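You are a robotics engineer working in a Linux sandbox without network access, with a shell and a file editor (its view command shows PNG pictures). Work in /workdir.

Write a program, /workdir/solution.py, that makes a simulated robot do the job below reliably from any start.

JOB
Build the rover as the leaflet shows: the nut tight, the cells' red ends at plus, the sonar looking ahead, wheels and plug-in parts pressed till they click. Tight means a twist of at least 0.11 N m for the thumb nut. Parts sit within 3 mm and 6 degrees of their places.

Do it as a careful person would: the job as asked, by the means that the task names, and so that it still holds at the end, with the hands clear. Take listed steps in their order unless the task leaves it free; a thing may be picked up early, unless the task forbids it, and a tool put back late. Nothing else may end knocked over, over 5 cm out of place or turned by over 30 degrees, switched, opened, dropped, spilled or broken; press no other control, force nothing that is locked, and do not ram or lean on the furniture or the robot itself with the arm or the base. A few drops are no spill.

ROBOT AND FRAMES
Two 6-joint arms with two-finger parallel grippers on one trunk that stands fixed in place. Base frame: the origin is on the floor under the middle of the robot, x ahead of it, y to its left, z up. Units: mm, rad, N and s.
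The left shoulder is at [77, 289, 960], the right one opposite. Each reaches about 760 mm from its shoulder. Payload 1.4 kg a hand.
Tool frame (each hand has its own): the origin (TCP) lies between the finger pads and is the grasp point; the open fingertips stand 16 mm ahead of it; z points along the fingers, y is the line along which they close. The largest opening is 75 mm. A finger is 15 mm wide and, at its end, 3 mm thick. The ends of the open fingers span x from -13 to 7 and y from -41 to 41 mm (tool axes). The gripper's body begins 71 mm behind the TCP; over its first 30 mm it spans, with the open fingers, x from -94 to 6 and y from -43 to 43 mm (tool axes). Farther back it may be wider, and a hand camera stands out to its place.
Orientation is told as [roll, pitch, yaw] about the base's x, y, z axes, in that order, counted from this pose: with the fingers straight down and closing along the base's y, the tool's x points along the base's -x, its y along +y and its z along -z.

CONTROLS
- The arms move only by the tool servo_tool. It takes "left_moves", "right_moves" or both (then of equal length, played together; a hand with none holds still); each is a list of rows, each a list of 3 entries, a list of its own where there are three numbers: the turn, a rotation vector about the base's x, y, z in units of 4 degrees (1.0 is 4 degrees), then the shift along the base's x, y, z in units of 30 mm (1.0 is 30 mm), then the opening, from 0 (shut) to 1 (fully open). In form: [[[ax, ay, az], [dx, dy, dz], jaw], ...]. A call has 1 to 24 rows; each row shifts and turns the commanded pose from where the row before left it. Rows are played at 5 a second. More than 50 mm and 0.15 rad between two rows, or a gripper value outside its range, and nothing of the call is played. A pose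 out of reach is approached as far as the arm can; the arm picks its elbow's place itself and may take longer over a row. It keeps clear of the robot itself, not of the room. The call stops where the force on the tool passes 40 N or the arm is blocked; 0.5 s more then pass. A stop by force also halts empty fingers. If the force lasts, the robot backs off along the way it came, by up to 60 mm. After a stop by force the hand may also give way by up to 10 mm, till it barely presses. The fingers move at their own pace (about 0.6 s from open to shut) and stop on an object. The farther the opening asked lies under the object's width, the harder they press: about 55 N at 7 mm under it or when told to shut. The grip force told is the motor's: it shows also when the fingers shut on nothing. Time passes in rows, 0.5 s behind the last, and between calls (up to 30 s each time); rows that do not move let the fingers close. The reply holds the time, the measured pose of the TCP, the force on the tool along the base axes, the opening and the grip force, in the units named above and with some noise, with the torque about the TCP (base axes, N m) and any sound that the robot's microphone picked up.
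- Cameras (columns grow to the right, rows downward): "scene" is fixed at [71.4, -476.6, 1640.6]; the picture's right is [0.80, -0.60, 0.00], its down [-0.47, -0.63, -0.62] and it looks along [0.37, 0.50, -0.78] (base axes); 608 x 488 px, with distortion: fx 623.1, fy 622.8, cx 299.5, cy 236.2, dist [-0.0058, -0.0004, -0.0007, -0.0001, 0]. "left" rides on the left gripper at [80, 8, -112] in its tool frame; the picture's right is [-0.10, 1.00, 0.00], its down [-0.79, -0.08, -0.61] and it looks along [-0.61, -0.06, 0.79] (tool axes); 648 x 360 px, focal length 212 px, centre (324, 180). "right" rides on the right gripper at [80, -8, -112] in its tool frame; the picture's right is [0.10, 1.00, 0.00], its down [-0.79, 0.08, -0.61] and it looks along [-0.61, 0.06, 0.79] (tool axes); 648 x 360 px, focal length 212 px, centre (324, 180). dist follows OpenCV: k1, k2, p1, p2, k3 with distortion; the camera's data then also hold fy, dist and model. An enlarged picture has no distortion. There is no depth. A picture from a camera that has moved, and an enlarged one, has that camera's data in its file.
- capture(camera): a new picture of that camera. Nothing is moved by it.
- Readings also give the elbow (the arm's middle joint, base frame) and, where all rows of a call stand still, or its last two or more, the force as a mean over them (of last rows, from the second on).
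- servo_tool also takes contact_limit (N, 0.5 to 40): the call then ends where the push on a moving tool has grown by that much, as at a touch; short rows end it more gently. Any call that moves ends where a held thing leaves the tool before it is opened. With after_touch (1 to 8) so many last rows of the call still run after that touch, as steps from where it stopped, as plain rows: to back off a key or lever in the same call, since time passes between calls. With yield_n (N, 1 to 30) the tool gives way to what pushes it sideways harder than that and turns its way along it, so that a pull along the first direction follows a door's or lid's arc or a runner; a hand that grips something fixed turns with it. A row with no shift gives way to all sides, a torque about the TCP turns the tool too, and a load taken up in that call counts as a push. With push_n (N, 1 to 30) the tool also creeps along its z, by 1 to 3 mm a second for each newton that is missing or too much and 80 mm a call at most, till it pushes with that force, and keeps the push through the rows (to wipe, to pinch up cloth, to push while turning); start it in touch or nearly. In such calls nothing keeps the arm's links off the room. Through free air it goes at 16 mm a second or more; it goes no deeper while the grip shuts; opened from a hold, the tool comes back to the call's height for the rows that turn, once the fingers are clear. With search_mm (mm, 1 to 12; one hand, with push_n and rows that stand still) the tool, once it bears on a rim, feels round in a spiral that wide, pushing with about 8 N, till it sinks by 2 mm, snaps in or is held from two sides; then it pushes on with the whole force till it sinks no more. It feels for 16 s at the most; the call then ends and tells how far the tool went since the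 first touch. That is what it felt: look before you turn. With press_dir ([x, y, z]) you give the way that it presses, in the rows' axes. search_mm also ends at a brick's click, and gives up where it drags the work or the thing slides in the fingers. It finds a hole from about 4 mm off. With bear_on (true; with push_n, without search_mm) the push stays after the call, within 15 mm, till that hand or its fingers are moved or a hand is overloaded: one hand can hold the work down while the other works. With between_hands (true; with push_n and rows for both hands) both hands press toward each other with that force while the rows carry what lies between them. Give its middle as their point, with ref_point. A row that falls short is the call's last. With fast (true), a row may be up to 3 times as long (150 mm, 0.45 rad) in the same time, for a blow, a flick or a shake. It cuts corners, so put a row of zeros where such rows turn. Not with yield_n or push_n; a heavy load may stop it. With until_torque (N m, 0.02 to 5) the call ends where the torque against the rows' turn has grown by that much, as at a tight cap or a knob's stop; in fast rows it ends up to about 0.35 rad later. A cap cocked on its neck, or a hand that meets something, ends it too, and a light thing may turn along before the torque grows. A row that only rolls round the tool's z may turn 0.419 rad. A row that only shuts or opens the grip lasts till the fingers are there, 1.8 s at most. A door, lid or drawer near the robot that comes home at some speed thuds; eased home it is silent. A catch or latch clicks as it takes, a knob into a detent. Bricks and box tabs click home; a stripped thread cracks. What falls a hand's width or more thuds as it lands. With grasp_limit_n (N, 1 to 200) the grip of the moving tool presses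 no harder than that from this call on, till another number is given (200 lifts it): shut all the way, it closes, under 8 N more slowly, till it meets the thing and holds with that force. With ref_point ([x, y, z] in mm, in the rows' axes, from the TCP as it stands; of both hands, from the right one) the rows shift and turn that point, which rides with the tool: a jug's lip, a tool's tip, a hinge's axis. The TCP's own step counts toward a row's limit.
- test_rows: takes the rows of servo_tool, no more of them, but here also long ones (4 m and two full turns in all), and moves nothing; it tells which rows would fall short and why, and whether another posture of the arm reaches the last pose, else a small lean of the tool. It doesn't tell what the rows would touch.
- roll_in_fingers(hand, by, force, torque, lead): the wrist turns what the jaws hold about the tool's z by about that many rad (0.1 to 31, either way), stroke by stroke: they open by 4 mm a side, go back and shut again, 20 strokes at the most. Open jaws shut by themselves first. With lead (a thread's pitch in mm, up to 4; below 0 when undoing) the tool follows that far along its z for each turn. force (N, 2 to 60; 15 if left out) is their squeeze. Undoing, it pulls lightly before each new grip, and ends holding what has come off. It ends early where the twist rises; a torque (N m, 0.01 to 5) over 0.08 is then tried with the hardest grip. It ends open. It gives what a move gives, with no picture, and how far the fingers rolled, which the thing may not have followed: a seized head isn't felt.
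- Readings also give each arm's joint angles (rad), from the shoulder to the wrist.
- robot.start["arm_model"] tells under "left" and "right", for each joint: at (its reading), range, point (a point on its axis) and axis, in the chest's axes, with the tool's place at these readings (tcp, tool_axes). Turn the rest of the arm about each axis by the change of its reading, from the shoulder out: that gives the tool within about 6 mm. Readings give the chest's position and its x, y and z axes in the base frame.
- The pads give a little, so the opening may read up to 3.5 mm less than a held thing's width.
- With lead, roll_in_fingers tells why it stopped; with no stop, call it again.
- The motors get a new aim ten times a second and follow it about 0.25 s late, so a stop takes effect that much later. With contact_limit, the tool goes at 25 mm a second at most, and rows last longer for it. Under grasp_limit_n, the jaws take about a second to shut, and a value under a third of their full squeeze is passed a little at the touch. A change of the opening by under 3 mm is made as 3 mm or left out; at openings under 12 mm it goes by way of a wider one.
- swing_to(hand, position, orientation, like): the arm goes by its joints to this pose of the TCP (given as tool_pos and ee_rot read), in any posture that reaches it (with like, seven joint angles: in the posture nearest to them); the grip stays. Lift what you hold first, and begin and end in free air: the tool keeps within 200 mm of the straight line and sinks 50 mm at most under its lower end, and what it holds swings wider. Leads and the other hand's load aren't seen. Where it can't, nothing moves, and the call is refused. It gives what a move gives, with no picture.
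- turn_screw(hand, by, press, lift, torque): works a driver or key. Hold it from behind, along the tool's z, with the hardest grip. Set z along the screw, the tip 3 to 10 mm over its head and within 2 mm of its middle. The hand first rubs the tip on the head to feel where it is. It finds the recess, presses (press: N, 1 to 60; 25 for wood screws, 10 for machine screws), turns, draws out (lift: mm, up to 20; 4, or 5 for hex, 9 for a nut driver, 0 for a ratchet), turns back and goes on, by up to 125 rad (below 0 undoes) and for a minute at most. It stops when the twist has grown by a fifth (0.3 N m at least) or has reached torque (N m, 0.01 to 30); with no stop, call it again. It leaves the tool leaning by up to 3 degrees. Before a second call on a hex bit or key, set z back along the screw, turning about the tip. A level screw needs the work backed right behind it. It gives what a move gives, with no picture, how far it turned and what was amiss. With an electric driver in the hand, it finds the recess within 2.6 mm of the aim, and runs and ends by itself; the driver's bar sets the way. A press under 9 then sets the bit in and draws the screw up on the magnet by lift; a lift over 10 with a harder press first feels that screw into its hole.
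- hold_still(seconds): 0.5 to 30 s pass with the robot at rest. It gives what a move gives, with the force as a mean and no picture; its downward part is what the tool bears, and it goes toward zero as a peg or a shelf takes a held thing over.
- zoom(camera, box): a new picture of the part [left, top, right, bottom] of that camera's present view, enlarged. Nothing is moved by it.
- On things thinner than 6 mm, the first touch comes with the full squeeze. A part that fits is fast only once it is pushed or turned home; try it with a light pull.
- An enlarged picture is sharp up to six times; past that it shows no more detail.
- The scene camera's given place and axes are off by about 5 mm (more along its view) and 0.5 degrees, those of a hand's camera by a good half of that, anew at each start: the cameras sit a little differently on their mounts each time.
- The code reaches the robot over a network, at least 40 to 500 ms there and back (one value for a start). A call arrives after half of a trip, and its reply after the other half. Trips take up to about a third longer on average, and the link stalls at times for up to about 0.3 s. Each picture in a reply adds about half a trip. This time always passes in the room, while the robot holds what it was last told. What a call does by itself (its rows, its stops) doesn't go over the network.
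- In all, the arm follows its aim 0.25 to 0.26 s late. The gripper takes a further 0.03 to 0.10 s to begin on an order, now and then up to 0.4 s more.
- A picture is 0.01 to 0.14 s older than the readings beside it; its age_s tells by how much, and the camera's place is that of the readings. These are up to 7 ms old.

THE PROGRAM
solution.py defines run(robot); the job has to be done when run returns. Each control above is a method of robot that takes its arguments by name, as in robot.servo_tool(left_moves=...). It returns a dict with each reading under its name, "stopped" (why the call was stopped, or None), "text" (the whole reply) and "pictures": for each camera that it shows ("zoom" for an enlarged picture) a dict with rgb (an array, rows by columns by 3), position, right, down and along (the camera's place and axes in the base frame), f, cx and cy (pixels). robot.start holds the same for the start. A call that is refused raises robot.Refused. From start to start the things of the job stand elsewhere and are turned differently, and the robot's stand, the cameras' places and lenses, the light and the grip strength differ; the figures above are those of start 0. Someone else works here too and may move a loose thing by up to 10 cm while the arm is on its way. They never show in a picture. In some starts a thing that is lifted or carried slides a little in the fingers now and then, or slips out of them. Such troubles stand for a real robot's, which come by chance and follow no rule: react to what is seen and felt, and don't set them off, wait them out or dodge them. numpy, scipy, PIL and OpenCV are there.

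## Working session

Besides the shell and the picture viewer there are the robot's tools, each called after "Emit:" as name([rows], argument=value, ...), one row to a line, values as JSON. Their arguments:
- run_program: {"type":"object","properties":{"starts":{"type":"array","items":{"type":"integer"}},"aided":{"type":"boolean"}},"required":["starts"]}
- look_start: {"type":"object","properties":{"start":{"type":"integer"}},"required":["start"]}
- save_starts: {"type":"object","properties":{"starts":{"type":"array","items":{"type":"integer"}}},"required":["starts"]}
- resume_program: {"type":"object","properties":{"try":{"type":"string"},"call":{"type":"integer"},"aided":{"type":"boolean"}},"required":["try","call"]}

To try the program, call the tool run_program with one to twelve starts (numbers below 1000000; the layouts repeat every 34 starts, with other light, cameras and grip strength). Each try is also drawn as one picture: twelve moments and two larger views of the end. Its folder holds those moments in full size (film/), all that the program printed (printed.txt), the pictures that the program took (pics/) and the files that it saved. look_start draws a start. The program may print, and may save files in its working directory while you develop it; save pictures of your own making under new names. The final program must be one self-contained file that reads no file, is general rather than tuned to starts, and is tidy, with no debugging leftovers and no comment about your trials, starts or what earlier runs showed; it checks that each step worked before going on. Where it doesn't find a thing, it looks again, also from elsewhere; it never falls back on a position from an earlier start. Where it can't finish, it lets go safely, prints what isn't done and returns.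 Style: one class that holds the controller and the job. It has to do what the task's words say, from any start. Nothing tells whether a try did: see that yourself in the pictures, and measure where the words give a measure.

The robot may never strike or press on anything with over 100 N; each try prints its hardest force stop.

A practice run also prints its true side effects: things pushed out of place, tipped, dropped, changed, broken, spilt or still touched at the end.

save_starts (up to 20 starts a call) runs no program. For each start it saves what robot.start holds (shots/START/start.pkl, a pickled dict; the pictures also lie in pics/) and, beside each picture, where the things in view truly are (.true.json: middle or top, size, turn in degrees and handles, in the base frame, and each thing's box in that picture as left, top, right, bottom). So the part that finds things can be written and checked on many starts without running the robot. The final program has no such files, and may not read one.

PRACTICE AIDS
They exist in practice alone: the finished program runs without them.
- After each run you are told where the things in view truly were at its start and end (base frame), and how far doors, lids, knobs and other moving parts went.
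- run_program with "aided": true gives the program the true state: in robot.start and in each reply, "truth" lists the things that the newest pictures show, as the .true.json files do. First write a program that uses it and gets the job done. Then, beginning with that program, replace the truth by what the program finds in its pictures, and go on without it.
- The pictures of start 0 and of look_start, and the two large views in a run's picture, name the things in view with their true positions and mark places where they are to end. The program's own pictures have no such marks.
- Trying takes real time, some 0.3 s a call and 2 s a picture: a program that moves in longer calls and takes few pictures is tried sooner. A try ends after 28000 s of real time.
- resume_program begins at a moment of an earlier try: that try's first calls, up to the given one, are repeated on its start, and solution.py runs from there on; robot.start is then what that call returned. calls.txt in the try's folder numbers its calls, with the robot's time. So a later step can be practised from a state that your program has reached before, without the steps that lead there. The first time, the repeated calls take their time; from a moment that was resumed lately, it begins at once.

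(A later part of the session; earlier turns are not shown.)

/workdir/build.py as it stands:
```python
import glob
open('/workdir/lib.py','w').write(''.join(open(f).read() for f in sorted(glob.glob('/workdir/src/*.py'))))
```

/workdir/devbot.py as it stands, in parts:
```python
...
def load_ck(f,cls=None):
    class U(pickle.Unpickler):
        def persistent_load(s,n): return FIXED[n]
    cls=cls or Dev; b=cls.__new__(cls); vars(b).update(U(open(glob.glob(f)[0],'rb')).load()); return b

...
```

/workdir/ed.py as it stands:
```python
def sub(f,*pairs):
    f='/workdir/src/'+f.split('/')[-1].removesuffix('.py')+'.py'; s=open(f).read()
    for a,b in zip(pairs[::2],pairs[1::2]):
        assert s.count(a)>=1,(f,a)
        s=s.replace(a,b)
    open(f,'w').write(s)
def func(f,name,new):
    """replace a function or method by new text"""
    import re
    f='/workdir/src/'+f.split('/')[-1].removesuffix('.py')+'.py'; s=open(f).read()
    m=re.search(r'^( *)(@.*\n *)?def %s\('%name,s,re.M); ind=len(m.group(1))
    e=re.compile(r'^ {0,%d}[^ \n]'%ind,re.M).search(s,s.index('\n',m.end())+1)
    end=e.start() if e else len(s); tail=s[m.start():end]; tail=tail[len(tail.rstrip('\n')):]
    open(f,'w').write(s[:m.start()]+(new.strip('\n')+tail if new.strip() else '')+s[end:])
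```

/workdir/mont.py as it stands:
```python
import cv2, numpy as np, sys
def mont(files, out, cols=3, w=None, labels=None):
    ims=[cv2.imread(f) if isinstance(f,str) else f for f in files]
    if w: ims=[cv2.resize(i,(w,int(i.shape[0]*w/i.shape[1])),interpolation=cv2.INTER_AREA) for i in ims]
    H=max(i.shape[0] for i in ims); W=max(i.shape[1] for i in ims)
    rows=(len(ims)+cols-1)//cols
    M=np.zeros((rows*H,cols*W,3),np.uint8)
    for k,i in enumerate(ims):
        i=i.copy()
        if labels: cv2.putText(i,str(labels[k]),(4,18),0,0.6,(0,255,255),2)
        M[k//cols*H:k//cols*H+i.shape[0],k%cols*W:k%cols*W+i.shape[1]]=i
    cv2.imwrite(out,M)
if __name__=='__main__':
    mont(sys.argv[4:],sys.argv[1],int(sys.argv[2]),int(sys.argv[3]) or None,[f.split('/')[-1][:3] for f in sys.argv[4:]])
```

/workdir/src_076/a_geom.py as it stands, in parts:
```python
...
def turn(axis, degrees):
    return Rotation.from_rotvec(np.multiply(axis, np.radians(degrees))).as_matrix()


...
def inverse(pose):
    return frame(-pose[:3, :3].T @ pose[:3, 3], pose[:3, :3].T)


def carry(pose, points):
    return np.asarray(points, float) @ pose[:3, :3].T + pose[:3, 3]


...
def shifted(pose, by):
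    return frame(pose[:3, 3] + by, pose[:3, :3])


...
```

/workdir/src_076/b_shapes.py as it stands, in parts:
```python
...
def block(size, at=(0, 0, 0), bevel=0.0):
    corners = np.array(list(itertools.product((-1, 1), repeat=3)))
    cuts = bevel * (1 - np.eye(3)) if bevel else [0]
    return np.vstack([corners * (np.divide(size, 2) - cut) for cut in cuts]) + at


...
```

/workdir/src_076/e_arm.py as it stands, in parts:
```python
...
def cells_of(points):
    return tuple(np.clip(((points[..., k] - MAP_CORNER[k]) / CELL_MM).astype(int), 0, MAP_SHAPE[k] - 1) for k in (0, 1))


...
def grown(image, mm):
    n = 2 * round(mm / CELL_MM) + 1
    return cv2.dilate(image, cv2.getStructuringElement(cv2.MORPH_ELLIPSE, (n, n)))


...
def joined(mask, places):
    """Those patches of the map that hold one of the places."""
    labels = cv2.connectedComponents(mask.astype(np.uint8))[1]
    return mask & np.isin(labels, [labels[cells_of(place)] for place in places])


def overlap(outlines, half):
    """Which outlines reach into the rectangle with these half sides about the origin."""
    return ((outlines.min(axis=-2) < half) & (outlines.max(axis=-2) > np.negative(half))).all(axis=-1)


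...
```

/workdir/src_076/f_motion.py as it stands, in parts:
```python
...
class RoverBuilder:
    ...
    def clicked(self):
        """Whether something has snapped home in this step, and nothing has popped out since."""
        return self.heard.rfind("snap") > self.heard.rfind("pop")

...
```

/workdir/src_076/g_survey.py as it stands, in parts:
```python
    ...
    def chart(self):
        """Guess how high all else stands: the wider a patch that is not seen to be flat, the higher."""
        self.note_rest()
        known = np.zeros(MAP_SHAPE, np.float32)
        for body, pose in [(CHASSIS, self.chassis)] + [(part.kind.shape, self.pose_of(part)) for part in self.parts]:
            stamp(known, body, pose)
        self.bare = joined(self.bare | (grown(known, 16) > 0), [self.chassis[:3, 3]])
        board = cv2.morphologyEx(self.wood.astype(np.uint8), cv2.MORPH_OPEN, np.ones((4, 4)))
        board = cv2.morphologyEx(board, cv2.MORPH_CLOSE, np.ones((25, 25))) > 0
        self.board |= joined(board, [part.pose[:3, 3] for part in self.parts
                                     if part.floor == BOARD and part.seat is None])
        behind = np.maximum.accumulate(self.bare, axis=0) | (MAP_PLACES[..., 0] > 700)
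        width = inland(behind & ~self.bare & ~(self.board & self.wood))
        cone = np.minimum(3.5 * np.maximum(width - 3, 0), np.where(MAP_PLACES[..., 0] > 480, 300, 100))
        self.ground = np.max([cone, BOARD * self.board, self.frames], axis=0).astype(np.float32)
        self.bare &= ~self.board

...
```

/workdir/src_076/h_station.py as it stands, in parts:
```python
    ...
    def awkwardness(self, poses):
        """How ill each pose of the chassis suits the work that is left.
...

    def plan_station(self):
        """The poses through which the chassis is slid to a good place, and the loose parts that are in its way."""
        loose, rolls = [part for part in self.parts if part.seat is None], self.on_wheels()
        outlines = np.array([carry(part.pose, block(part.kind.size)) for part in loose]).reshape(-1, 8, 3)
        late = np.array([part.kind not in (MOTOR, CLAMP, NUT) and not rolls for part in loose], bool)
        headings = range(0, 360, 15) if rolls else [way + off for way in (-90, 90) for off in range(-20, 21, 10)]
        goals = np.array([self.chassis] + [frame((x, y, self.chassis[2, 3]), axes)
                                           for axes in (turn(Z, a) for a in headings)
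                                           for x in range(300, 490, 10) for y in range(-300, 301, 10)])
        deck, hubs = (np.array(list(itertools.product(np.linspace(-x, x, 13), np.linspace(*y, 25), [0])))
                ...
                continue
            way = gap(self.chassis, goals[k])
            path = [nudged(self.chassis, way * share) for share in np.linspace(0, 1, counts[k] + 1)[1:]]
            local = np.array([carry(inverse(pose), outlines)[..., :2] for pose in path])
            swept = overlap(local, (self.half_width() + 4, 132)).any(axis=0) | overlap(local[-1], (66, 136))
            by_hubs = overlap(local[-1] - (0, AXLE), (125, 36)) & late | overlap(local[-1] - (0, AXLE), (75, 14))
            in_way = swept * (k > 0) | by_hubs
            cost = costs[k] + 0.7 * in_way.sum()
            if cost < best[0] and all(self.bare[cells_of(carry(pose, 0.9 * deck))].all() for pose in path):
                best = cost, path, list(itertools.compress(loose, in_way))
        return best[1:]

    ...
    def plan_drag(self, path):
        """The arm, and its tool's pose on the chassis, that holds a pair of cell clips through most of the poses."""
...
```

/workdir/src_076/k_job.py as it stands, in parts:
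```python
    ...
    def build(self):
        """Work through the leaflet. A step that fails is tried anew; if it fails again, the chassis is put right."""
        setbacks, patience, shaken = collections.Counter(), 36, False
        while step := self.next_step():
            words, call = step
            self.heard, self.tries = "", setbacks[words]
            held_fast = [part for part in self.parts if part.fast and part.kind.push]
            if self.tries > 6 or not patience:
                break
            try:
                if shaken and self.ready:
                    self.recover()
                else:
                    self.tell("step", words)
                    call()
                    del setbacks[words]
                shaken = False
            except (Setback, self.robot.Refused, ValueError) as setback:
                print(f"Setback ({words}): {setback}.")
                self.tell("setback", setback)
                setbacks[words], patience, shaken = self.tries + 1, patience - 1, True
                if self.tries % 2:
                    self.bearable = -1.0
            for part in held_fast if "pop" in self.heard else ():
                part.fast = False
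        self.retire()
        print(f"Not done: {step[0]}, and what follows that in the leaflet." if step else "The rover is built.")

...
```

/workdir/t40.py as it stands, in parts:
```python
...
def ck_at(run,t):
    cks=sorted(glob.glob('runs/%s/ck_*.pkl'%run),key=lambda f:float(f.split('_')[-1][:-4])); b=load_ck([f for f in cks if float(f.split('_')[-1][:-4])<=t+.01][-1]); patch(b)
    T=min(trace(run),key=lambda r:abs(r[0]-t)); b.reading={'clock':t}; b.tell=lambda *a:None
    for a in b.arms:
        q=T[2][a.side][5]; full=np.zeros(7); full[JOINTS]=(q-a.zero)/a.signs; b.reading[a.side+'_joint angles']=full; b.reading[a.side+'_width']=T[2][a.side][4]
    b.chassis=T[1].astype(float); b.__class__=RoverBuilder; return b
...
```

```bash
cd /workdir && cat > /tmp/e.py <<'E'
from ed import *
sub('g_survey','''        self.bare = joined(self.bare | (grown(known, 16) > 0), [self.chassis[:3, 3]])
''','''        bare = cv2.morphologyEx((self.bare | (grown(known, 16) > 0)).astype(np.uint8), cv2.MORPH_CLOSE, np.ones((5, 5)))
        self.bare = joined(bare > 0, [self.chassis[:3, 3]])
''')
sub('h_station','''            if cost < best[0] and all(self.bare[cells_of(carry(pose, 0.9 * deck))].all() for pose in path):
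''','''            if cost < best[0] and self.passable(np.vstack([carry(pose, 0.9 * deck) for pose in path])):
''','''    def plan_station(self):
''','''    def passable(self, places):
        """Whether all the places are bare table, or lie where the chassis stands."""
        covered = overlap(carry(inverse(self.chassis), places)[:, None, :2], (70, 140))
        return (covered | self.bare[cells_of(places)]).all()

    def plan_station(self):
''')
sub('k_job','''                if self.tries % 2:
                    self.bearable = -1.0
''','''                if self.tries % 2:
                    self.bearable = -1.0
                for part in self.parts:
                    part.has_clicked |= part.seat is not None and self.clicked()
''')
E
PYTHONPATH=. python3 /tmp/e.py && python3 build.py && python3 chk.py; cat > t80.py <<'E'
from t40 import *
def ck(run,t):
    b=ck_at(run,t); f=[f for f in glob.glob('runs/%s/ck_*_%.1f.pkl'%(run,t))][0]; b.chassis=load_ck(f).chassis; b.tries=1
    b.bare=cv2.morphologyEx(b.bare.astype(np.uint8), cv2.MORPH_CLOSE, np.ones((5, 5)))>0
    return b
def show(b,tag):
    path,way=b.plan_station()
    print(tag,b.chassis[:2,3].round(),b.awkwardness(b.chassis[None]).round(1),'->',path[-1][:2,3].round(),np.degrees(np.arctan2(path[-1][1,0],path[-1][0,0])).round(),b.awkwardness(path[-1][None]).round(1),[p.kind.name for p in way],end=' ')
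    try: a,h,p=b.plan_drag(path); print(a.side,len(p),len(path))
    except Setback as e: print(e)
if __name__=='__main__':
  for run,t in (('076_start118',206.2),('076_start118',423.2),('076_start124',193.5),('076_start124',508.1)):
    show(ck(run,t),(run,t))
E
OMP_NUM_THREADS=1 python3 t80.py
```

```text
unused tell args
never used RoverBuilder
never used __init__
never used build
('076_start118', 206.2) [323. -94.] [3.4] -> [ 370. -150.] -90.0 [0.] [] right 12 12
('076_start118', 423.2) [311. -97.] [4.3] -> [ 370. -150.] -90.0 [0.] [] right 13 13
('076_start124', 193.5) [461. -81.] [25.3] -> [380. -90.] -90.0 [0.] [] right 11 11
('076_start124', 508.1) [450. -79.] [22.9] -> [380. -90.] -90.0 [0.] [] right 10 10
```

```bash
cd /workdir && cat > t81.py <<'E'
from t80 import *
import time
rng=np.random.default_rng(int(sys.argv[1]) if len(sys.argv)>1 else 0) if (sys:=__import__('sys')) else 0
runs=sorted(os.path.basename(r) for r in glob.glob('runs/07[0126]_*'))
bad=0;n=0;t0=time.time()
for run in runs:
    L=[l.split() for l in open('runs/%s/log.txt'%run) if l.startswith('CK')]
    L=[l for l in L if l[3] in('bring','mount','tighten')][:8]
    if not L: continue
    for rep in range(2):
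        l=L[rng.integers(len(L))]; f=glob.glob('runs/%s/ck_%s_*.pkl'%(run,l[1]))[0]; t=float(f.split('_')[-1][:-4])
        b=ck(run,t); old=b.chassis.copy()
        edge=MAP_PLACES[...,0][b.bare].min()
        outl=np.array([carry(p.pose,block(p.kind.size)) for p in b.parts if p.seat is None]).reshape(-1,8,3)
        for _ in range(50):
            d=rng.uniform(40,100)*turn(Z,rng.uniform(0,360))[0]; c=shifted(old,d)
            pts=carry(c,np.array(list(itertools.product(np.linspace(-50,50,9),np.linspace(-125,125,21),[0]))))
            if pts[:,0].min()>edge-8 and b.ground[cells_of(pts)].max()<6 and not overlap(carry(inverse(c),outl)[...,:2],(52,126)).any(): break
        else: continue
        b.chassis=c; path,way=b.plan_station(); a0=b.awkwardness(old[None])[0]; a1=b.awkwardness(c[None])[0]; a2=b.awkwardness(path[-1][None])[0]; n+=1
        try: a,h,p=b.plan_drag(path); dr='%d/%d'%(len(p),len(path))
        except Setback as e: dr=str(e)
        if a2>3 or (len(path)>1 and dr!='%d/%d'%(len(path),len(path))): bad+=1; print(run,t,' '.join(l[3:]),old[:2,3].round(),c[:2,3].round(),path[-1][:2,3].round(),'%.1f %.1f %.1f'%(a0,a1,a2),dr,len(way))
print(n,bad,time.time()-t0)
E
OMP_NUM_THREADS=1 python3 t81.py
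```

```text
070_start12 1155.8 mount the wheel [419. 138.] [474. 124.] [420. 130.] 6.5 26.1 6.8 8/8 0
070_start12 629.3 tighten the thumb nut [417. 129.] [432. 166.] [420. 130.] 5.9 9.0 6.8 5/5 0
070_start37 244.5 mount the motor clamp [472. 180.] [467. 222.] [470. 180.] 9.4 11.8 9.2 6/6 0
070_start37 1017.7 mount the wheel [467. 183.] [500. 221.] [470. 180.] 9.2 15.4 9.2 7/7 0
070_start54 110.3 bring the chassis within reach [495.   9.] [468. -22.] [ 420. -170.] 53.6 39.1 4.1 21/21 5
070_start54 1118.0 mount the wheel [ 409. -170.] [ 495. -203.] [ 420. -170.] 2.6 34.9 4.1 11/11 0
070_start55 356.9 mount the motor clamp [ 415. -158.] [431. -61.] [ 420. -160.] 3.3 19.3 4.4 13/13 0
070_start55 356.9 mount the motor clamp [ 415. -158.] [483. -96.] [ 420. -160.] 3.3 30.2 4.4 12/12 0
070_start57 365.1 mount the gear motor [ 419. -161.] [ 480. -159.] [ 420. -160.] 4.1 27.2 4.4 8/8 0
070_start57 685.9 mount the thumb nut [ 408. -164.] [ 433. -217.] [ 420. -160.] 3.1 13.4 4.4 8/8 0
070_start58 211.1 mount the gear motor [420. 157.] [507. 201.] [420. 160.] 4.8 39.4 4.3 13/13 1
070_start58 885.4 mount the wheel [417. 167.] [452. 124.] [420. 160.] 5.4 18.9 4.3 7/7 0
070_start64 111.5 bring the chassis within reach [ 453. -153.] [ 402. -145.] [ 420. -160.] 8.3 4.4 5.6 4/4 1
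070_start64 382.7 tighten the thumb nut [ 407. -167.] [ 467. -205.] [ 420. -160.] 4.4 10.8 5.6 9/9 0
071_start33 340.0 mount the gear motor [ 419. -169.] [428. -75.] [ 420. -170.] 4.2 15.7 4.2 13/13 0
071_start33 563.1 mount the motor clamp [ 420. -168.] [ 460. -187.] [ 420. -170.] 4.6 20.6 4.2 6/6 0
071_start34 387.9 mount the gear motor [ 419. -167.] [ 405. -109.] [ 420. -170.] 4.0 4.1 4.2 8/8 0
071_start34 1195.2 mount the wheel [ 414. -166.] [ 487. -214.] [ 420. -170.] 3.1 33.0 4.2 11/11 0
071_start36 1172.2 tighten the thumb nut [ 414. -164.] [440. -81.] [ 420. -170.] 3.1 18.8 4.2 12/12 0
071_start36 1009.6 mount the thumb nut [ 414. -164.] [ 431. -108.] [ 420. -170.] 3.0 12.8 4.2 9/9 0
071_start59 326.6 mount the gear motor [ 422. -160.] [405. -79.] [ 420. -160.] 5.0 7.5 4.3 11/11 0
071_start59 1227.2 mount the wheel [ 411. -167.] [ 412. -211.] [ 420. -160.] 2.8 7.9 4.3 7/7 0
072_start70 626.9 mount the thumb nut [ 409. -156.] [ 488. -201.] [ 420. -160.] 2.4 32.0 4.4 10/10 0
072_start70 711.4 tighten the thumb nut [ 408. -157.] [ 495. -124.] [ 420. -160.] 2.4 33.7 4.4 11/11 0
072_start71 109.9 bring the chassis within reach [501. 198.] [461. 194.] [470. 180.] 14.4 10.8 9.2 5/5 0
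072_start71 194.3 mount the gear motor [471. 180.] [521. 190.] [470. 180.] 9.5 14.5 9.2 7/7 0
072_start72 514.0 mount the thumb nut [ 406. -138.] [441. -76.] [ 420. -170.] 2.5 19.1 4.1 13/13 0
072_start72 1166.9 mount the wheel [ 410. -136.] [ 479. -136.] [ 420. -170.] 3.9 27.8 4.1 10/10 0
076_start114 576.5 mount the thumb nut [ 406. -159.] [ 433. -120.] [ 420. -160.] 2.1 11.8 4.3 6/6 0
076_start114 1162.8 mount the wheel [ 409. -158.] [ 410. -213.] [ 420. -160.] 3.2 7.7 4.3 8/8 0
076_start122 761.3 tighten the thumb nut [ 413. -170.] [ 478. -189.] [ 420. -170.] 3.8 28.0 4.2 8/8 0
076_start122 517.7 mount the motor clamp [ 419. -168.] [ 493. -119.] [ 420. -170.] 4.2 33.4 4.2 12/12 0
076_start123 384.9 mount the motor clamp [ 418. -159.] [ 457. -101.] [ 420. -160.] 4.2 21.5 4.4 9/9 0
076_start123 569.3 tighten the thumb nut [ 410. -158.] [ 502. -158.] [ 420. -160.] 2.5 35.6 4.4 11/11 0
076_start125 651.7 mount the motor clamp [ 421. -168.] [ 442. -104.] [ 420. -170.] 4.4 16.1 4.1 9/9 0
076_start125 392.0 mount the gear motor [ 421. -169.] [429. -79.] [ 420. -170.] 4.7 14.8 4.1 12/12 0
95 36 22.654980897903442
```

```bash
cd /workdir; f(){ grep -v ' trim ' runs/$1/log.txt | grep -v -E ' (load|miss|force|twist|bear|SWAY) ' | grep -B$2 -A$3 setback | cut -c1-150; }; f 076_start121 6 8; echo ------; f 076_start125 8 10
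```

```text
CK 255 427 mount the motor clamp
 426.6 plan motor clamp left SEAT [6. 6.] 27.0
 433.9 part motor clamp 0.97 368 [-0.5 -0.4 -0.1  0.1  0.1  0. ]
 440.1 part motor clamp 0.95 375 [-0.4 -0.5  0.3  0.   0.1 -0.1]
 442.8 grip 27.0 26.3 [ 0.9  0.  -0.1  0.   0.1  0. ]
 451.8 halted stopped in row 17 (left hand): the held thing left the tool; the commanded pose is now the measured one [array([ 0. ,  0. , -0.1])]
 454.4 setback stopped in row 17 (left hand): the held thing left the tool; the commanded pose is now the measured one
 454.4 recover
 456.6 setback the motor clamp slipped out of the fingers
 456.6 recover
CK 275 462 find the motor clamp
 467.1 inspect motor clamp 0.29 476 [ 1.1 -0.1 -5.  -1.6  1.1  0.6] loose [ 1.3 -0.3 -4.5] d 226
 467.1 clue motor clamp 0.29 [447.  95. 766.] [ 0.16 -0.07  0.98]
 474.3 clue motor clamp 0.43 [329.  98. 774.] [-0.27  0.93  0.24]
 474.3 clue motor clamp 0.35 [380. 123. 774.] [-0.31  0.95 -0.01]
 495.4 clue motor clamp 0.48 [389.  49. 792.] [ 0.91 -0.32 -0.26]
 495.4 clue motor clamp 0.48 [307.  91. 764.] [0.   0.36 0.93]
--
 568.8 clue motor clamp 0.54 [514. 130. 749.] [ 0. -0. -1.]
CK 315 569 bring the chassis within reach
 568.8 station [377.74  80.39] -89.75825896976103 []
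CK 315 569 mount the motor clamp
 568.8 plan motor clamp left [ 407. -159.] [30. 30.] 27.0
 588.0 part motor clamp 0.35 415 [-1.4  2.7  0.7  0.1 -0.  -4.1]
 588.0 setback the motor clamp is not where it was
 588.0 recover
CK 324 598 find the motor clamp
 603.9 clue motor clamp 0.65 [514. 134. 745.] [-0.01  0.    1.  ]
CK 329 604 mount the motor clamp
 603.9 plan motor clamp left SEAT [24. 24.] 27.0
 614.9 part motor clamp 0.30 344 [ 2.6 -0.3  4.1 -0.   0.  -0.5]
 614.9 setback the motor clamp is not where it was
 614.9 recover
CK 337 625 find the motor clamp
 629.8 clue motor clamp 0.58 [513. 130. 750.] [-0.   -0.01 -1.  ]
CK 342 630 bring the chassis within reach
 629.8 station [377.66  80.46] -89.8028240792984 []
CK 342 630 mount the motor clamp
 629.8 plan motor clamp left [ 407. -159.] [36. 36.] 27.0
 648.8 part motor clamp 0.46 359 [-2.1  2.  -0.5  0.1 -0.2 -7.6]
--
1926.2 part line sensor 0.87 357 [-1.5 -0.1 -0.5  0.   0.1  0.2]
1926.2 ends [18.1  0. ]
1926.2 plan line sensor left [361. -21.] [0. 0.] 14.0
1933.6 part line sensor 0.94 357 [ 0.3 -1.7  0.2  0.1  0.  -0.3]
1937.7 part line sensor 0.01 357 [ 0.6  0.2 -0.  -0.1 -0.  -0.1]
1940.6 grip 14.0 0.0 [-0.7  0.   0.9 -0.  -0.3 -0. ]
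1945.0 setback the line sensor was missed by the fingers
1945.0 recover
CK 993 1953 find the line sensor
1964.6 clue line sensor 0.82 [348. 268. 749.] [0. 1. 0.]
CK 1002 1965 mount the line sensor
1982.1 part line sensor 0.86 345 [ 0.9 -0.3 -1.6 -0.1  0.1  0. ]
1982.1 ends [42.6  0. ]
1982.1 plan line sensor right [ 421. -149.] [12. 12.] 14.0
1990.6 part line sensor 0.72 357 [-1.1 -0.7  0.6 -0.   0.1 -0.1]
------
2485.8 grip 15.6 14.7 [-0.6  0.  -0.2  0.  -0.2 -0. ]
2566.8 heard snap
CK 1392 2572 mount the sonar
2577.6 part sonar 0.17 700 [16.6 -8.5  1.9 -0.1  0.1 -3. ]
2577.6 part sonar 0.38 700 [-6.1  0.9 -1.6 -0.  -0.  -2.7]
2577.6 ends [-37.1 -53.3]
2577.6 plan sonar right [ 381. -307.] [51. 39.] 36.0
2584.4 part sonar 0.11 664 [-11.6   0.1  -0.1  -0.   -0.   -5.7]
2584.4 setback the sonar is not where it was
2584.4 recover
CK 1403 2595 find the sonar
2600.1 clue sonar 0.67 [ 410. -359.  755.] [-0.    1.   -0.01]
CK 1408 2600 mount the sonar
2609.7 part sonar 0.32 682 [ 0.4 -0.9  0.6  0.3 -0.3 -0.2]
2609.7 part sonar 0.38 700 [ 0.5 -0.9  0.5  0.2 -0.3 -0.1]
2609.7 ends [-24.9 -46.2]
2609.7 plan sonar right [ 381. -307.] [51. 39.] 36.0
2616.1 part sonar 0.13 659 [-11.1   1.4  -0.6  -0.   -0.   -4.6]
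2616.1 setback the sonar is not where it was
2616.1 recover
CK 1419 2627 find the sonar
2630.8 clue sonar 0.81 [ 411. -357.  756.] [-0.  1.  0.]
CK 1424 2631 bring the chassis within reach
2630.8 station [ 407.56 -180.45] -90.34157296713046 []
CK 1424 2631 mount the sonar
2642.4 part sonar 0.40 700 [ 0.1 -2.4 -0.2  0.2 -0.2 -0.1]
2642.4 ends [-31.9 -51.5]
2642.4 plan sonar right [ 367. -323.] [48. 42.] 36.0
2648.9 part sonar 0.42 700 [1.4 0.1 0.3 0.  0.5 0.1]
```

```bash
cd /workdir && ls runs/076_start125/ | grep -E 'v2(5[7-9]|6[0-5])|ends.png'; ls runs/076_start121 | grep -E 'v0(56|58|60|61|62|64|65)'; python3 mont.py tmp/m.png 4 320 runs/076_start125/v2577_part.jpg runs/076_start125/v2584_part.jpg runs/076_start125/v2600_sonar_0.67.jpg runs/076_start125/v2609_part.jpg runs/076_start125/v2616_part.jpg runs/076_start125/v2630_sonar_0.81.jpg runs/076_start125/v2642_part.jpg runs/076_start125/v2648_part.jpg runs/076_start121/v0568_motor_clamp_0.54.jpg runs/076_start121/v058[78]_part.jpg runs/076_start121/v0603_motor_clamp_0.65.jpg runs/076_start121/v0614_part.jpg  runs/076_start121/v0648_part.jpg; sed -n '/^ 648.8/,/^ 800/p' runs/076_start121/log.txt | grep -v trim | head -40 | cut -c1-150
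```

```text
v122_ends.png
v126_ends.png
v135_ends.png
v145_ends.png
v171_ends.png
v176_ends.png
v180_ends.png
v188_ends.png
v2577_part.jpg
v2584_part.jpg
v2600_sonar_0.67.jpg
v2609_part.jpg
v2616_part.jpg
v2630_sonar_0.81.jpg
v2642_part.jpg
v2648_part.jpg
v2657_part.jpg
v0568_motor_clamp_0.54.jpg
v0588_part.jpg
v0603_motor_clamp_0.65.jpg
v0614_part.jpg
v0629_motor_clamp_0.58.jpg
v0648_part.jpg
v0655_part.jpg
 648.8 part motor clamp 0.46 359 [-2.1  2.  -0.5  0.1 -0.2 -7.6]
 655.7 part motor clamp 0.47 166 [ 0.7  0.2 -1.2  0.4  0.   0.8]
 661.2 grip 27.0 26.3 [ 0.7  0.   1.7 -0.   0.2 -0. ]
 661.2 load motor clamp 0.40 170 [-0.4 -0.1 -0.2 -0.2 -0.8 -0.3]
 664.7 slid 0.69 [ 1.   0.3  8.5 -5.1 14.9 -0.4] (np.float64(0.65), np.float64(0.59))
 664.7 load motor clamp 0.17 509 [-0.4  0.3 -0.3  0.4  0.4  0.7]
 671.9 load motor clamp 0.21 507 [-0.3  0.3 -0.2  0.7  1.   0.4]
 686.0 part motor clamp 0.91 532 [ 2.3 -3.3  0.7 -0.1  0.   0.1]
 686.0 plan motor clamp right [ 429. -199.] [48. 42.] 58.0
 707.4 part motor clamp 0.86 577 [ 1.9  1.5 -0.6 -0.  -0.  -0.2]
 722.5 part motor clamp 0.74 506 [ 1.3  0.3 -0.2  0.   0.  -0.1]
 734.2 grip 58.0 57.0 [-3.7  0.   3.  -0.   2.5 -0. ]
 734.2 load motor clamp 0.75 422 [-0.1  0.1 -0.1 -0.3 -0.1 -0.1]
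 737.1 load motor clamp 0.73 423 [-0.1  0.1 -0.1  0.  -0.3 -0.1]
 746.8 load motor clamp 0.81 424 [ 0.2 -0.   0.1  0.2  0.7  0.2]
 758.4 part motor clamp 0.85 422 [-1.6 -0.1 -0.  -0.3 -0.  -0.1]
 758.4 plan motor clamp left [309. 373.] [51. 39.] 58.0
 775.3 part motor clamp 0.90 496 [-2.   1.4 -0.   0.1  0.2  0.3]
 785.5 part motor clamp 0.91 312 [-1.6  0.2 -0.6 -0.3  0.2 -0. ]
 792.2 grip 58.0 57.0 [ 0.8  0.   0.7 -0.  -0.2 -0. ]
 792.2 load motor clamp 0.76 312 [-1.   0.1 -0.5 -0.4  0.5  0. ]
 795.1 load motor clamp 0.83 312 [ 0.1  0.   0.1 -0.1  2.7 -0.1]
 804.0 load motor clamp 0.84 312 [ 0.   0.   0.1  0.7 -0.1  0.3]
 817.4 part motor clamp 0.97 312 [ 1.4  3.3  0.4  0.  -0.  -0.2]
 817.4 plan motor clamp left SEAT [0. 0.] 27.0
 824.6 part motor clamp 0.97 379 [-0.4  1.8  0.2  0.2 -0.1  0.1]
 830.7 part motor clamp 0.93 380 [ 0.2 -0.3  0.3  0.1  0.1 -0. ]
 833.4 grip 27.0 26.3 [-0.8  0.  -0.  -0.   0.1  0. ]
 833.4 load motor clamp 0.87 380 [ 0.   0.1 -0.  -0.3 -0.1 -0.1]
 836.3 load motor clamp 0.91 379 [-0.1 -0.1  0.   0.5 -0.3  0.1]
 843.2 load motor clamp 0.87 380 [ 0.1 -0.   0.1 -0.4  0.4 -0.1]
 843.2 miss [ 3.5 -3.7 18.   0.3  0.6 -0.3]
 845.5 load motor clamp 0.88 380 [ 0.1 -0.   0.  -0.6  0.4 -0.1]
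 845.5 miss [-0.2  0.3  3.9  0.3  0.1  0.1]
 848.1 load motor clamp 0.87 380 [ 0.1 -0.   0.1 -0.6  0.4 -0.1]
 848.1 miss [-1.   0.1  1.5 -0.   0.1 -0. ]
 850.6 load motor clamp 0.87 380 [ 0.1 -0.   0.  -0.6  0.4 -0. ]
 850.6 miss [ 0.1  0.5 -1.1  0.1 -0.3 -0.1]
 853.2 load motor clamp 0.89 380 [ 0.1 -0.   0.  -0.6  0.4 -0.1]
 853.2 miss [-0.6 -0.2 -1.1 -0.1 -0.1  0. ]
```

View /workdir/tmp/m.png

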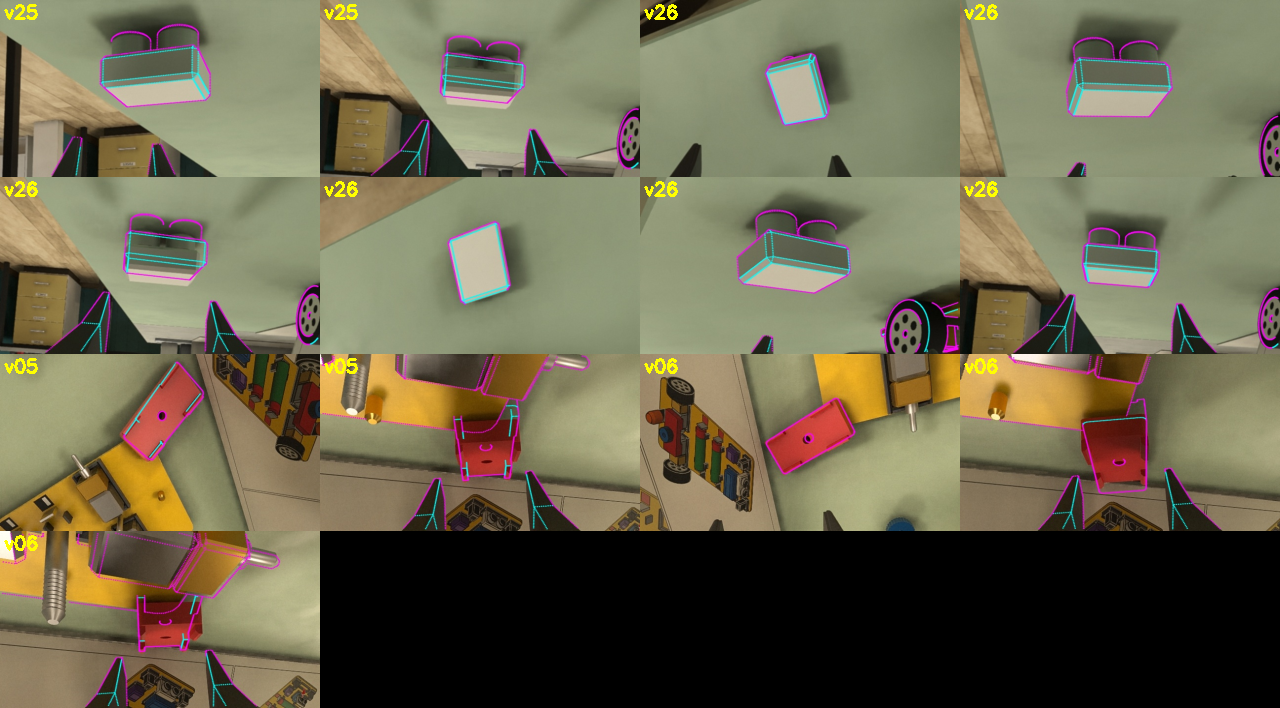

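```bash
cd /workdir && cat src/g_see.py | sed -n 1,200p; sed -n 60,178p src/d_vision.py
```

```text
    # ------------------------------------------------------------ looking

    def photo(self, arm, point, span):
        """An enlarged picture that shows about span mm round a point."""
        camera = self.tool(arm) @ self.mount(arm)
        local = carry(inverse(camera), point)
        half = arm.lens.size / 2 / np.clip(arm.lens.size[1] * local[2] / (arm.lens.f * span), 1, 6)
        middle = np.clip(pixels(arm.lens, local), half, arm.lens.size - half)
        return self.snap(arm, np.r_[middle - half, middle + half])

    def snap(self, arm, box):
        reply = self.robot.zoom(camera=arm.side, box=[int(round(side)) for side in box])
        self.note({**self.reading, "heard": "", **reply})
        pic = picture(reply["pictures"]["zoom"])
        pic.arm, pic.motors, pic.trend = arm, self.motors(arm), arm.trend
        pic.fingers = finger_shape(round(self.width(arm) + (1.5 if arm.load else 0), 1))
        self.place_camera(pic)
        return pic

    def place_camera(self, pic):
        pic.joints = pic.motors + self.bend(pic.arm, pic.motors, pic.trend)
        pic.tool = links(pic.arm, pic.joints)[0]
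        pic.pose = pic.tool @ self.mount(pic.arm)

    def scenery(self, pic, without=None):
        """All known things but one, with their poses in the camera's axes."""
        things = [(pic.fingers, pic.tool)] + ([] if without is CHASSIS else [(CHASSIS, self.chassis)])
        for part in self.parts:
            if part is not without:
                holder = next((arm for arm in self.arms if arm.load is part), None)
                things.append((part.kind.shape, self.tool(holder) @ part.held if holder else self.pose_of(part)))
        return [(body, inverse(pic.pose) @ pose) for body, pose in things]

    def match(self, pic, body, pose, others, mm, degrees, axes=np.eye(3), seek=0.0, turns=(0,)):
        """Fit a shape that is guessed to within so many mm and degrees.

        It is first sought up to seek mm off in the picture, with each of the turns about the vertical.
        The result's mark is its score, less a little for how far it lies from the guess.
        """
        guess = inverse(pic.pose) @ pose
        starts = [guess]
        if seek:
            tries = [slide(pic, body, inverse(pic.pose) @ nudged(pose, np.r_[0, 0, 0, np.radians(by) * Z]), others,
                           seek, max(0.7, seek / 35)) for by in turns]
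            starts = [start for start, _ in sorted(tries, key=lambda tried: -tried[1])]
        reaches = (5, 3, 3, 2, 1.2, 0.7, 0.5, 0.4)[0 if len(turns) > 1 else 2:]
        weight = spread(mm, degrees, pic.pose[:3, :3].T @ axes)

        def fitted(start, reaches):
            result = fit(pic, body, start, others, guess, weight, reaches)
            result.mark = result.score - 0.006 * gap(guess, result.pose) @ weight @ gap(guess, result.pose)
            return result

        result = fitted(starts[0], reaches)
        for start in starts[1:3]:
            if result.score < 0.68:
                result = max(result, fitted(start, reaches), key=lambda tried: tried.mark)
        for _ in range(10):
            if not 0.2 < result.score < 0.68:
                break
            jolt = self.random.multivariate_normal(np.zeros(6), np.linalg.inv(weight + spread(1.3, 5)))
            result = max(result, fitted(nudged(result.pose, jolt), (1.2, 0.7, 0.5, 0.4)), key=lambda tried: tried.mark)
        result.local, result.pose = result.pose, pic.pose @ result.pose
        return result

    def update(self, residual, noise):
        """Kalman step on what is learnt; residual() gives what a measurement misses by, and the slopes of that."""
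        prior = self.learnt.copy()
        for _ in range(4):
            miss, slopes_ = residual()
            miss, total = miss + slopes_ @ (self.learnt - prior), slopes_ @ self.doubt @ slopes_.T + noise
            gain = np.linalg.solve(total, slopes_ @ self.doubt).T
            self.adopt(prior + gain @ miss)
        if miss @ np.linalg.solve(total, miss) > 45:
            self.adopt(prior)
            return False
        self.doubt -= gain @ total @ gain.T
        return True

    def learn_mount(self, arm):
        """Find where the camera sits on the hand from the outline of the fingers."""
        for _ in range(2):
            pic = self.photo(arm, carry(self.tool(arm), (0, 0, -12)), 85)
            seen = self.match(pic, pic.fingers, pic.tool, [], 4, 0.4, seek=9)
            if seen.score > 0.55:
                break
        else:
            return False
        mount = inverse(seen.local)
        lever = swayed(mount[:3, :3], mount[:3, 3])
        noise = lever @ np.linalg.inv(seen.weight + spread(10, 2)) @ lever.T + np.linalg.inv(spread(0.2, 0.05))
        return self.update(lambda: (gap(self.mount(arm), mount), np.eye(len(self.learnt))[arm.mount_slots]), noise)

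    def resting_chassis(self):
        *place, heading = self.learnt[CHASSIS_SLOTS]
        return frame(place, turn(Z, np.degrees(heading)))

    def loosen_chassis(self, mm, degrees):
        self.doubt[[60, 61, 63], [60, 61, 63]] += np.array([mm, mm, np.radians(degrees)]) ** 2

    def expect_chassis(self, place, heading):
        """Forget where the chassis was, for a new guess."""
        self.learnt[CHASSIS_SLOTS][[0, 1, 3]] = *place, np.radians(heading)
        self.chassis = self.resting_chassis()
        self.loosen_chassis(60, 20)

    def learn_from_chassis(self, pic, seen):
        """The chassis lies flat on the table, so each sight of it tells how the arm's readings err."""
        arm = pic.arm

        def residual():
            self.place_camera(pic)
            pose, slopes_ = pic.pose @ seen.local, np.zeros((6, len(self.learnt)))
            slopes_[:, arm.joint_slots] = jacobian(arm, pic.joints, pose[:3, 3]) @ bends(arm, pic.motors, pic.trend)
            slopes_[:, arm.mount_slots] = swayed(pic.tool[:3, :3], pose[:3, 3] - pic.pose[:3, 3])
            slopes_[:, arm.base_slots] = swayed(np.eye(3), pose[:3, 3] - carry(arm.base, arm.root))
            slopes_[:, CHASSIS_SLOTS] = -np.eye(6)[:, [0, 1, 2, 5]]
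            return gap(pose, self.resting_chassis()), slopes_

        both, wobble = np.kron(np.eye(2), pic.pose[:3, :3]), 0.0012 * jacobian(arm, pic.joints, seen.pose[:3, 3])
        noise = both @ np.linalg.inv(seen.weight / 2 + spread(50, 20)) @ both.T + wobble @ wobble.T
        noise += np.linalg.inv(spread(0.2, 0.05))
        if not self.update(residual, noise):
            self.loosen_chassis(100, 60)
            self.update(residual, noise)
        self.place_camera(pic)
        self.chassis = pic.pose @ seen.local

    def see_chassis(self, pic, mm=3.0, degrees=1.0):
        others = self.scenery(pic, CHASSIS)
        seen = self.match(pic, CHASSIS, self.chassis, others, mm, degrees, seek=2.5 * mm,
                          turns=3 * np.arange(-(degrees // 2), degrees // 2 + 1))
        if seen.score > (0.6 if mm > 10 else 0.48) and seen.count > 150:
            self.learn_from_chassis(pic, seen)
            return True
        return False

    def sight_chassis(self, arm, point, mm=3.0, degrees=1.0, span=130):
        """Look at the chassis round a point; gives the picture."""
        for more in (1, 3):
            pic = self.photo(arm, point, span * more ** 0.5)
            if self.see_chassis(pic, mm * more, degrees * more):
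                return pic
        raise Setback("the chassis is not where it was")

    def viewpoints(self, arm, target, near, far, count=4000):
        """Joint angles and camera poses, drawn at random, from which a point is seen clear of the fingers."""
        draw = self.random.uniform
        turns = draw((-180, -50, -20), (180, 50, 20), (count, 3))
        axes = Rotation.from_euler("ZYX", turns, degrees=True).as_matrix() @ DOWN
        mount = self.mount(arm)
        sight = np.einsum("nij,nj->ni", axes @ mount[:3, :3], unit(draw((-0.3, -0.55, 1), (0.3, -0.3, 1), (count, 3))))
        tools = np.tile(np.eye(4), (count, 1, 1))
        tools[:, :3, :3], tools[:, :3, 3] = axes, target - sight * draw(near, far, (count, 1)) - axes @ mount[:3, 3]
        angles, room = self.feasible(arm, tools)
        good = (room > 0.2) & (sight[:, 2] < -0.3) & (tools[:, 0, 3] > 230) & (np.abs(angles[:, 0]) < 1.15)
        good[good] = headroom(grown(self.heights(), 20), tools[good], np.vstack(hand_points(FULL_OPENING))) > 30
        return angles[good], tools[good] @ mount

    def look_from(self, target, near, far, merit):
        """Bring a camera to where it sees a target from the way that has the most merit; gives the arm."""
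        options = []
        for arm in self.arms:
            angles, cameras = self.viewpoints(arm, target, near, far)
            marks = (merit(unit(cameras[:, :3, 3] - target)) - 0.06 * np.abs(angles - self.joints(arm)).max(axis=1)
                     - np.linalg.norm(cameras[:, :3, 3] - target, axis=1) / 2000)
            options += [(marks.max(), arm, angles[marks.argmax()])] if len(marks) else []
        if not options:
            raise Setback("a place on the table cannot be looked at")
        _, arm, angles = max(options, key=lambda option: option[0])
        self.travel(arm, angles, 3)
        return arm

    def look_down(self, target):
        return self.look_from(target, 170, 420, lambda ways: ways[:, 2])

    def calibrate(self, arm, views=6):
        """Look at the chassis in postures that differ in every joint."""
        taken, seen = [], 0
        for _ in range(views + 4):
            angles, cameras = self.viewpoints(arm, self.chassis[:3, 3], 220, 420)
            steep = unit(cameras[:, :3, 3] - self.chassis[:3, 3])[:, 2] > 0.55
            novelty = np.min([np.linalg.norm((angles - old) * (1, 1.5, 1, 1.5, 1.5, 0.6), axis=1) for old in taken]
                             or [-np.linalg.norm(angles - FOLDED, axis=1)], axis=0)
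            effort = np.abs(angles - self.joints(arm)).max(axis=1)
            taken.append(angles[np.argmax(np.minimum(novelty, 1.2) + 9 * steep - 0.2 * effort)])
            self.travel(arm, taken[-1], 3)
            rough = np.sqrt(self.doubt[arm.joint_slots, arm.joint_slots][3, 3]) * 400 + 3
            pic = self.photo(arm, self.chassis[:3, 3], 260)
            if self.see_chassis(pic, rough, rough / 4):
                seen += 1
                self.learn_tint(pic)
            if seen == views:
                break
        return seen >= 3
    good = good[np.linspace(0, len(good) - 1, min(len(good), most)).astype(int)]
    uv = pixels(pic, points[good])
    along = unit(pixels(pic, points[good] + 0.1 * tangents[good]) - uv)
    normals = along[:, ::-1] * (1, -1)
    normals *= np.sign(np.sum(normals * (pixels(pic, points[good] + 0.1 * across[good]) - uv), axis=1))[:, None]
    metal = (inner == PAINT["steel"]) | (inner == PAINT["gold"])
    loose = (plain | (inner == PAINT["steel"]) | (outer == PAINT["steel"])
             | ((inner == PAINT["cream"]) & (outer == PAINT["table"])))
    return SimpleNamespace(points=body.points[keep][good], normals=normals, inner=inner[good], outer=outer[good],
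                           loose=loose[good], crease=(crease & plain & ~metal)[good])


TONES = np.array([[0.25, 0.25, 0.25], [1.0, -1.0, 0.0], [0.45, 0.45, -0.9]])


def edge_strengths(pic, edges, uv, reach):
    """How much the picture, at whole pixel steps across each edge, changes as that edge's paints would have it."""
    steps = np.arange(-reach - 3, reach + 4)
    along = edges.normals[:, ::-1] * (1, -1)
    line = uv[:, None] + steps[None, :, None] * edges.normals[:, None]
    profile = sum(colours_at(pic.rgb, line + k * along[:, None]) for k in (-2, -1, 0, 1, 2)) / 5
    rise = (profile[:, 4:] + profile[:, 3:-1] - profile[:, 1:-3] - profile[:, :-4]) / 2
    level = (profile[:, 4:] + profile[:, :-4]).mean(axis=2) / 2 + 25
    change = rise @ TONES.T
    wanted = unit((PALETTE[edges.outer] - PALETTE[edges.inner]) @ TONES.T)
    size = np.linalg.norm(change, axis=2)
    agree = np.einsum("ijk,ik->ij", change, wanted)
    raw = np.where(edges.loose[:, None], size, np.maximum(agree, 0) ** 2 / (size + 1e-6))
    return raw, raw / level


def edge_offsets(pic, edges, uv, reach):
    """How many pixels outward each edge is found, and how sure that is."""
    raw, strength = edge_strengths(pic, edges, uv, reach)
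    steps = np.arange(-reach, reach + 1)
    peak = (raw[:, 1:-1] >= raw[:, :-2]) & (raw[:, 1:-1] > raw[:, 2:])
    sure = 1 - np.exp(-(strength[:, 1:-1] / 0.15) ** 2)
    merit = peak * np.sqrt(strength[:, 1:-1]) * sure * np.exp(-0.7 * (steps / reach) ** 2)
    best, rows = merit.argmax(axis=1), np.arange(len(uv))
    before, top, after = (raw[rows, best + k] for k in range(3))
    fine = np.clip(0.5 * (after - before) / (2 * top - before - after + 1e-6), -0.5, 0.5)
    return steps[best] + fine, (peak * sure)[rows, best]


def slopes(pic, edges, pose):
    """Pixels that each edge moves outward for each component of a nudge of the pose."""
    points = carry(pose, edges.points)
    pull = np.c_[edges.normals, -np.sum(edges.normals * points[:, :2], axis=1) / points[:, 2]] * pic.f / points[:, 2:]
    return np.c_[pull, np.cross(points - pose[:3, 3], pull)]


def spread(mm, degrees, axes=np.eye(3)):
    """The weight of a guess that is good to so many mm along, and degrees about, the given axes."""
    both = np.kron(np.eye(2), axes)
    return both @ np.diag(np.r_[np.broadcast_to(mm, 3), np.radians(np.broadcast_to(degrees, 3))] ** -2.0) @ both.T


def fit(pic, body, pose, others=(), guess=None, weight=spread(20, 10), reaches=(3, 2, 1.2, 0.7, 0.5, 0.4)):
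    """Lay a shape's edges on those of the picture, seeking them within the reaches (mm) in turn.

    The outline may show a little swollen or shrunk, so a small thing's size tells little of how far away it is.
    """
    guess, prior = pose if guess is None else guess, block_diag(weight, 0.15 ** -2)
    result = SimpleNamespace(pose=pose, score=0.0, count=0, weight=weight, metal=0.0)
    for reach_mm in reaches:
        edges = edges_seen(pic, body, pose, others)
        if len(edges.points) < 12:
            return result
        scale = pic.f / np.median(carry(pose, edges.points)[:, 2])
        reach, outline = max(2, round(reach_mm * scale)), ~edges.crease
        uv = pixels(pic, carry(pose, edges.points))
        offsets, sure = edge_offsets(pic, edges, uv, reach)
        sure = sure * np.where(outline, 1, 0.4 * (reach_mm < 1))
        rows, step, back = np.c_[slopes(pic, edges, pose), scale * outline], np.zeros(7), np.r_[gap(pose, guess), 0]
        for width in (reach, reach / 2, reach / 3, max(0.6, reach / 5)):
            weights = sure / (1 + ((offsets - rows @ step) / width) ** 2) ** 2
            trust = min(1, 60 / len(rows)) / max(0.5, reach / 5) ** 2
            normal = trust * (rows.T * weights) @ rows
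            step = np.linalg.solve(normal + prior, trust * rows.T @ (weights * offsets) + prior @ back)
        pose = nudged(pose, step[:6])
    matched = sure * np.exp(-0.5 * ((offsets - rows @ step) / max(1.0, 0.2 * scale)) ** 2)
    weight = normal[:6, :6] - np.outer(normal[6, :6], normal[6, :6]) / (normal + prior)[6, 6]
    return SimpleNamespace(pose=pose, score=matched[outline].sum() / (outline.sum() + 5), count=len(rows),
                           weight=weight, metal=np.sum((matched - 0.4)[edges.inner == PAINT["steel"]]))


def slide(pic, body, pose, others=(), reach_mm=15, blur_mm=0.7):
    """Shift a shape across the line of sight to where its outline meets the most edges; gives the pose and a mark."""
    edges = edges_seen(pic, body, pose, others, most=160)
    use = ~edges.crease
    if use.sum() < 10:
        return pose, 0.0
    points = carry(pose, edges.points[use])
    scale = pic.f / np.median(points[:, 2])
    shrink = max(1, round(blur_mm * scale))
    cache = pic.__dict__.setdefault("slopes", {})
    if shrink not in cache:
        small = cv2.GaussianBlur(pic.rgb, (0, 0), 0.8 * shrink)[shrink // 2::shrink, shrink // 2::shrink]
        level = small.mean(axis=2, keepdims=True) + 25
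        cache[shrink] = [cv2.Sobel(small, -1, *way) / 4 @ TONES.T.astype(np.float32) / level
                         for way in ((1, 0), (0, 1))]
    by_x, by_y = cache[shrink]
    n = max(1, round(reach_mm * scale / shrink))
    by_x, by_y = (np.pad(g, ((n, n + 1), (n, n + 1), (0, 0))) for g in (by_x, by_y))
    wanted = unit((PALETTE[edges.outer] - PALETTE[edges.inner]) @ TONES.T).astype(np.float32)
    total = np.zeros((2 * n + 1, 2 * n + 1), np.float32)
    cells = (pixels(pic, points) / shrink).astype(int)
    for (u, v), (nx, ny), tone, loose in zip(cells, edges.normals[use], wanted[use], edges.loose[use]):
        window = np.s_[v:v + 2 * n + 1, u:u + 2 * n + 1]
        change = float(nx) * by_x[window] + float(ny) * by_y[window]
        size = np.sqrt(np.einsum("ijk,ijk->ij", change, change))
        value = 0.7 * size if loose else np.maximum(change @ tone, 0) ** 2 / (size + 1e-6)
        total += value / (value + 0.15)
    v, u = np.unravel_index(total.argmax(), total.shape)
    middle = points.mean(axis=0)
    ray = rays_at(pic, pixels(pic, middle) + (np.array([u, v]) - n) * shrink)
    swing = Rotation.from_rotvec(np.cross(unit(middle), ray)).as_matrix()
    return frame(axes=swing) @ pose, total.max() / (len(cells) + 5)
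```

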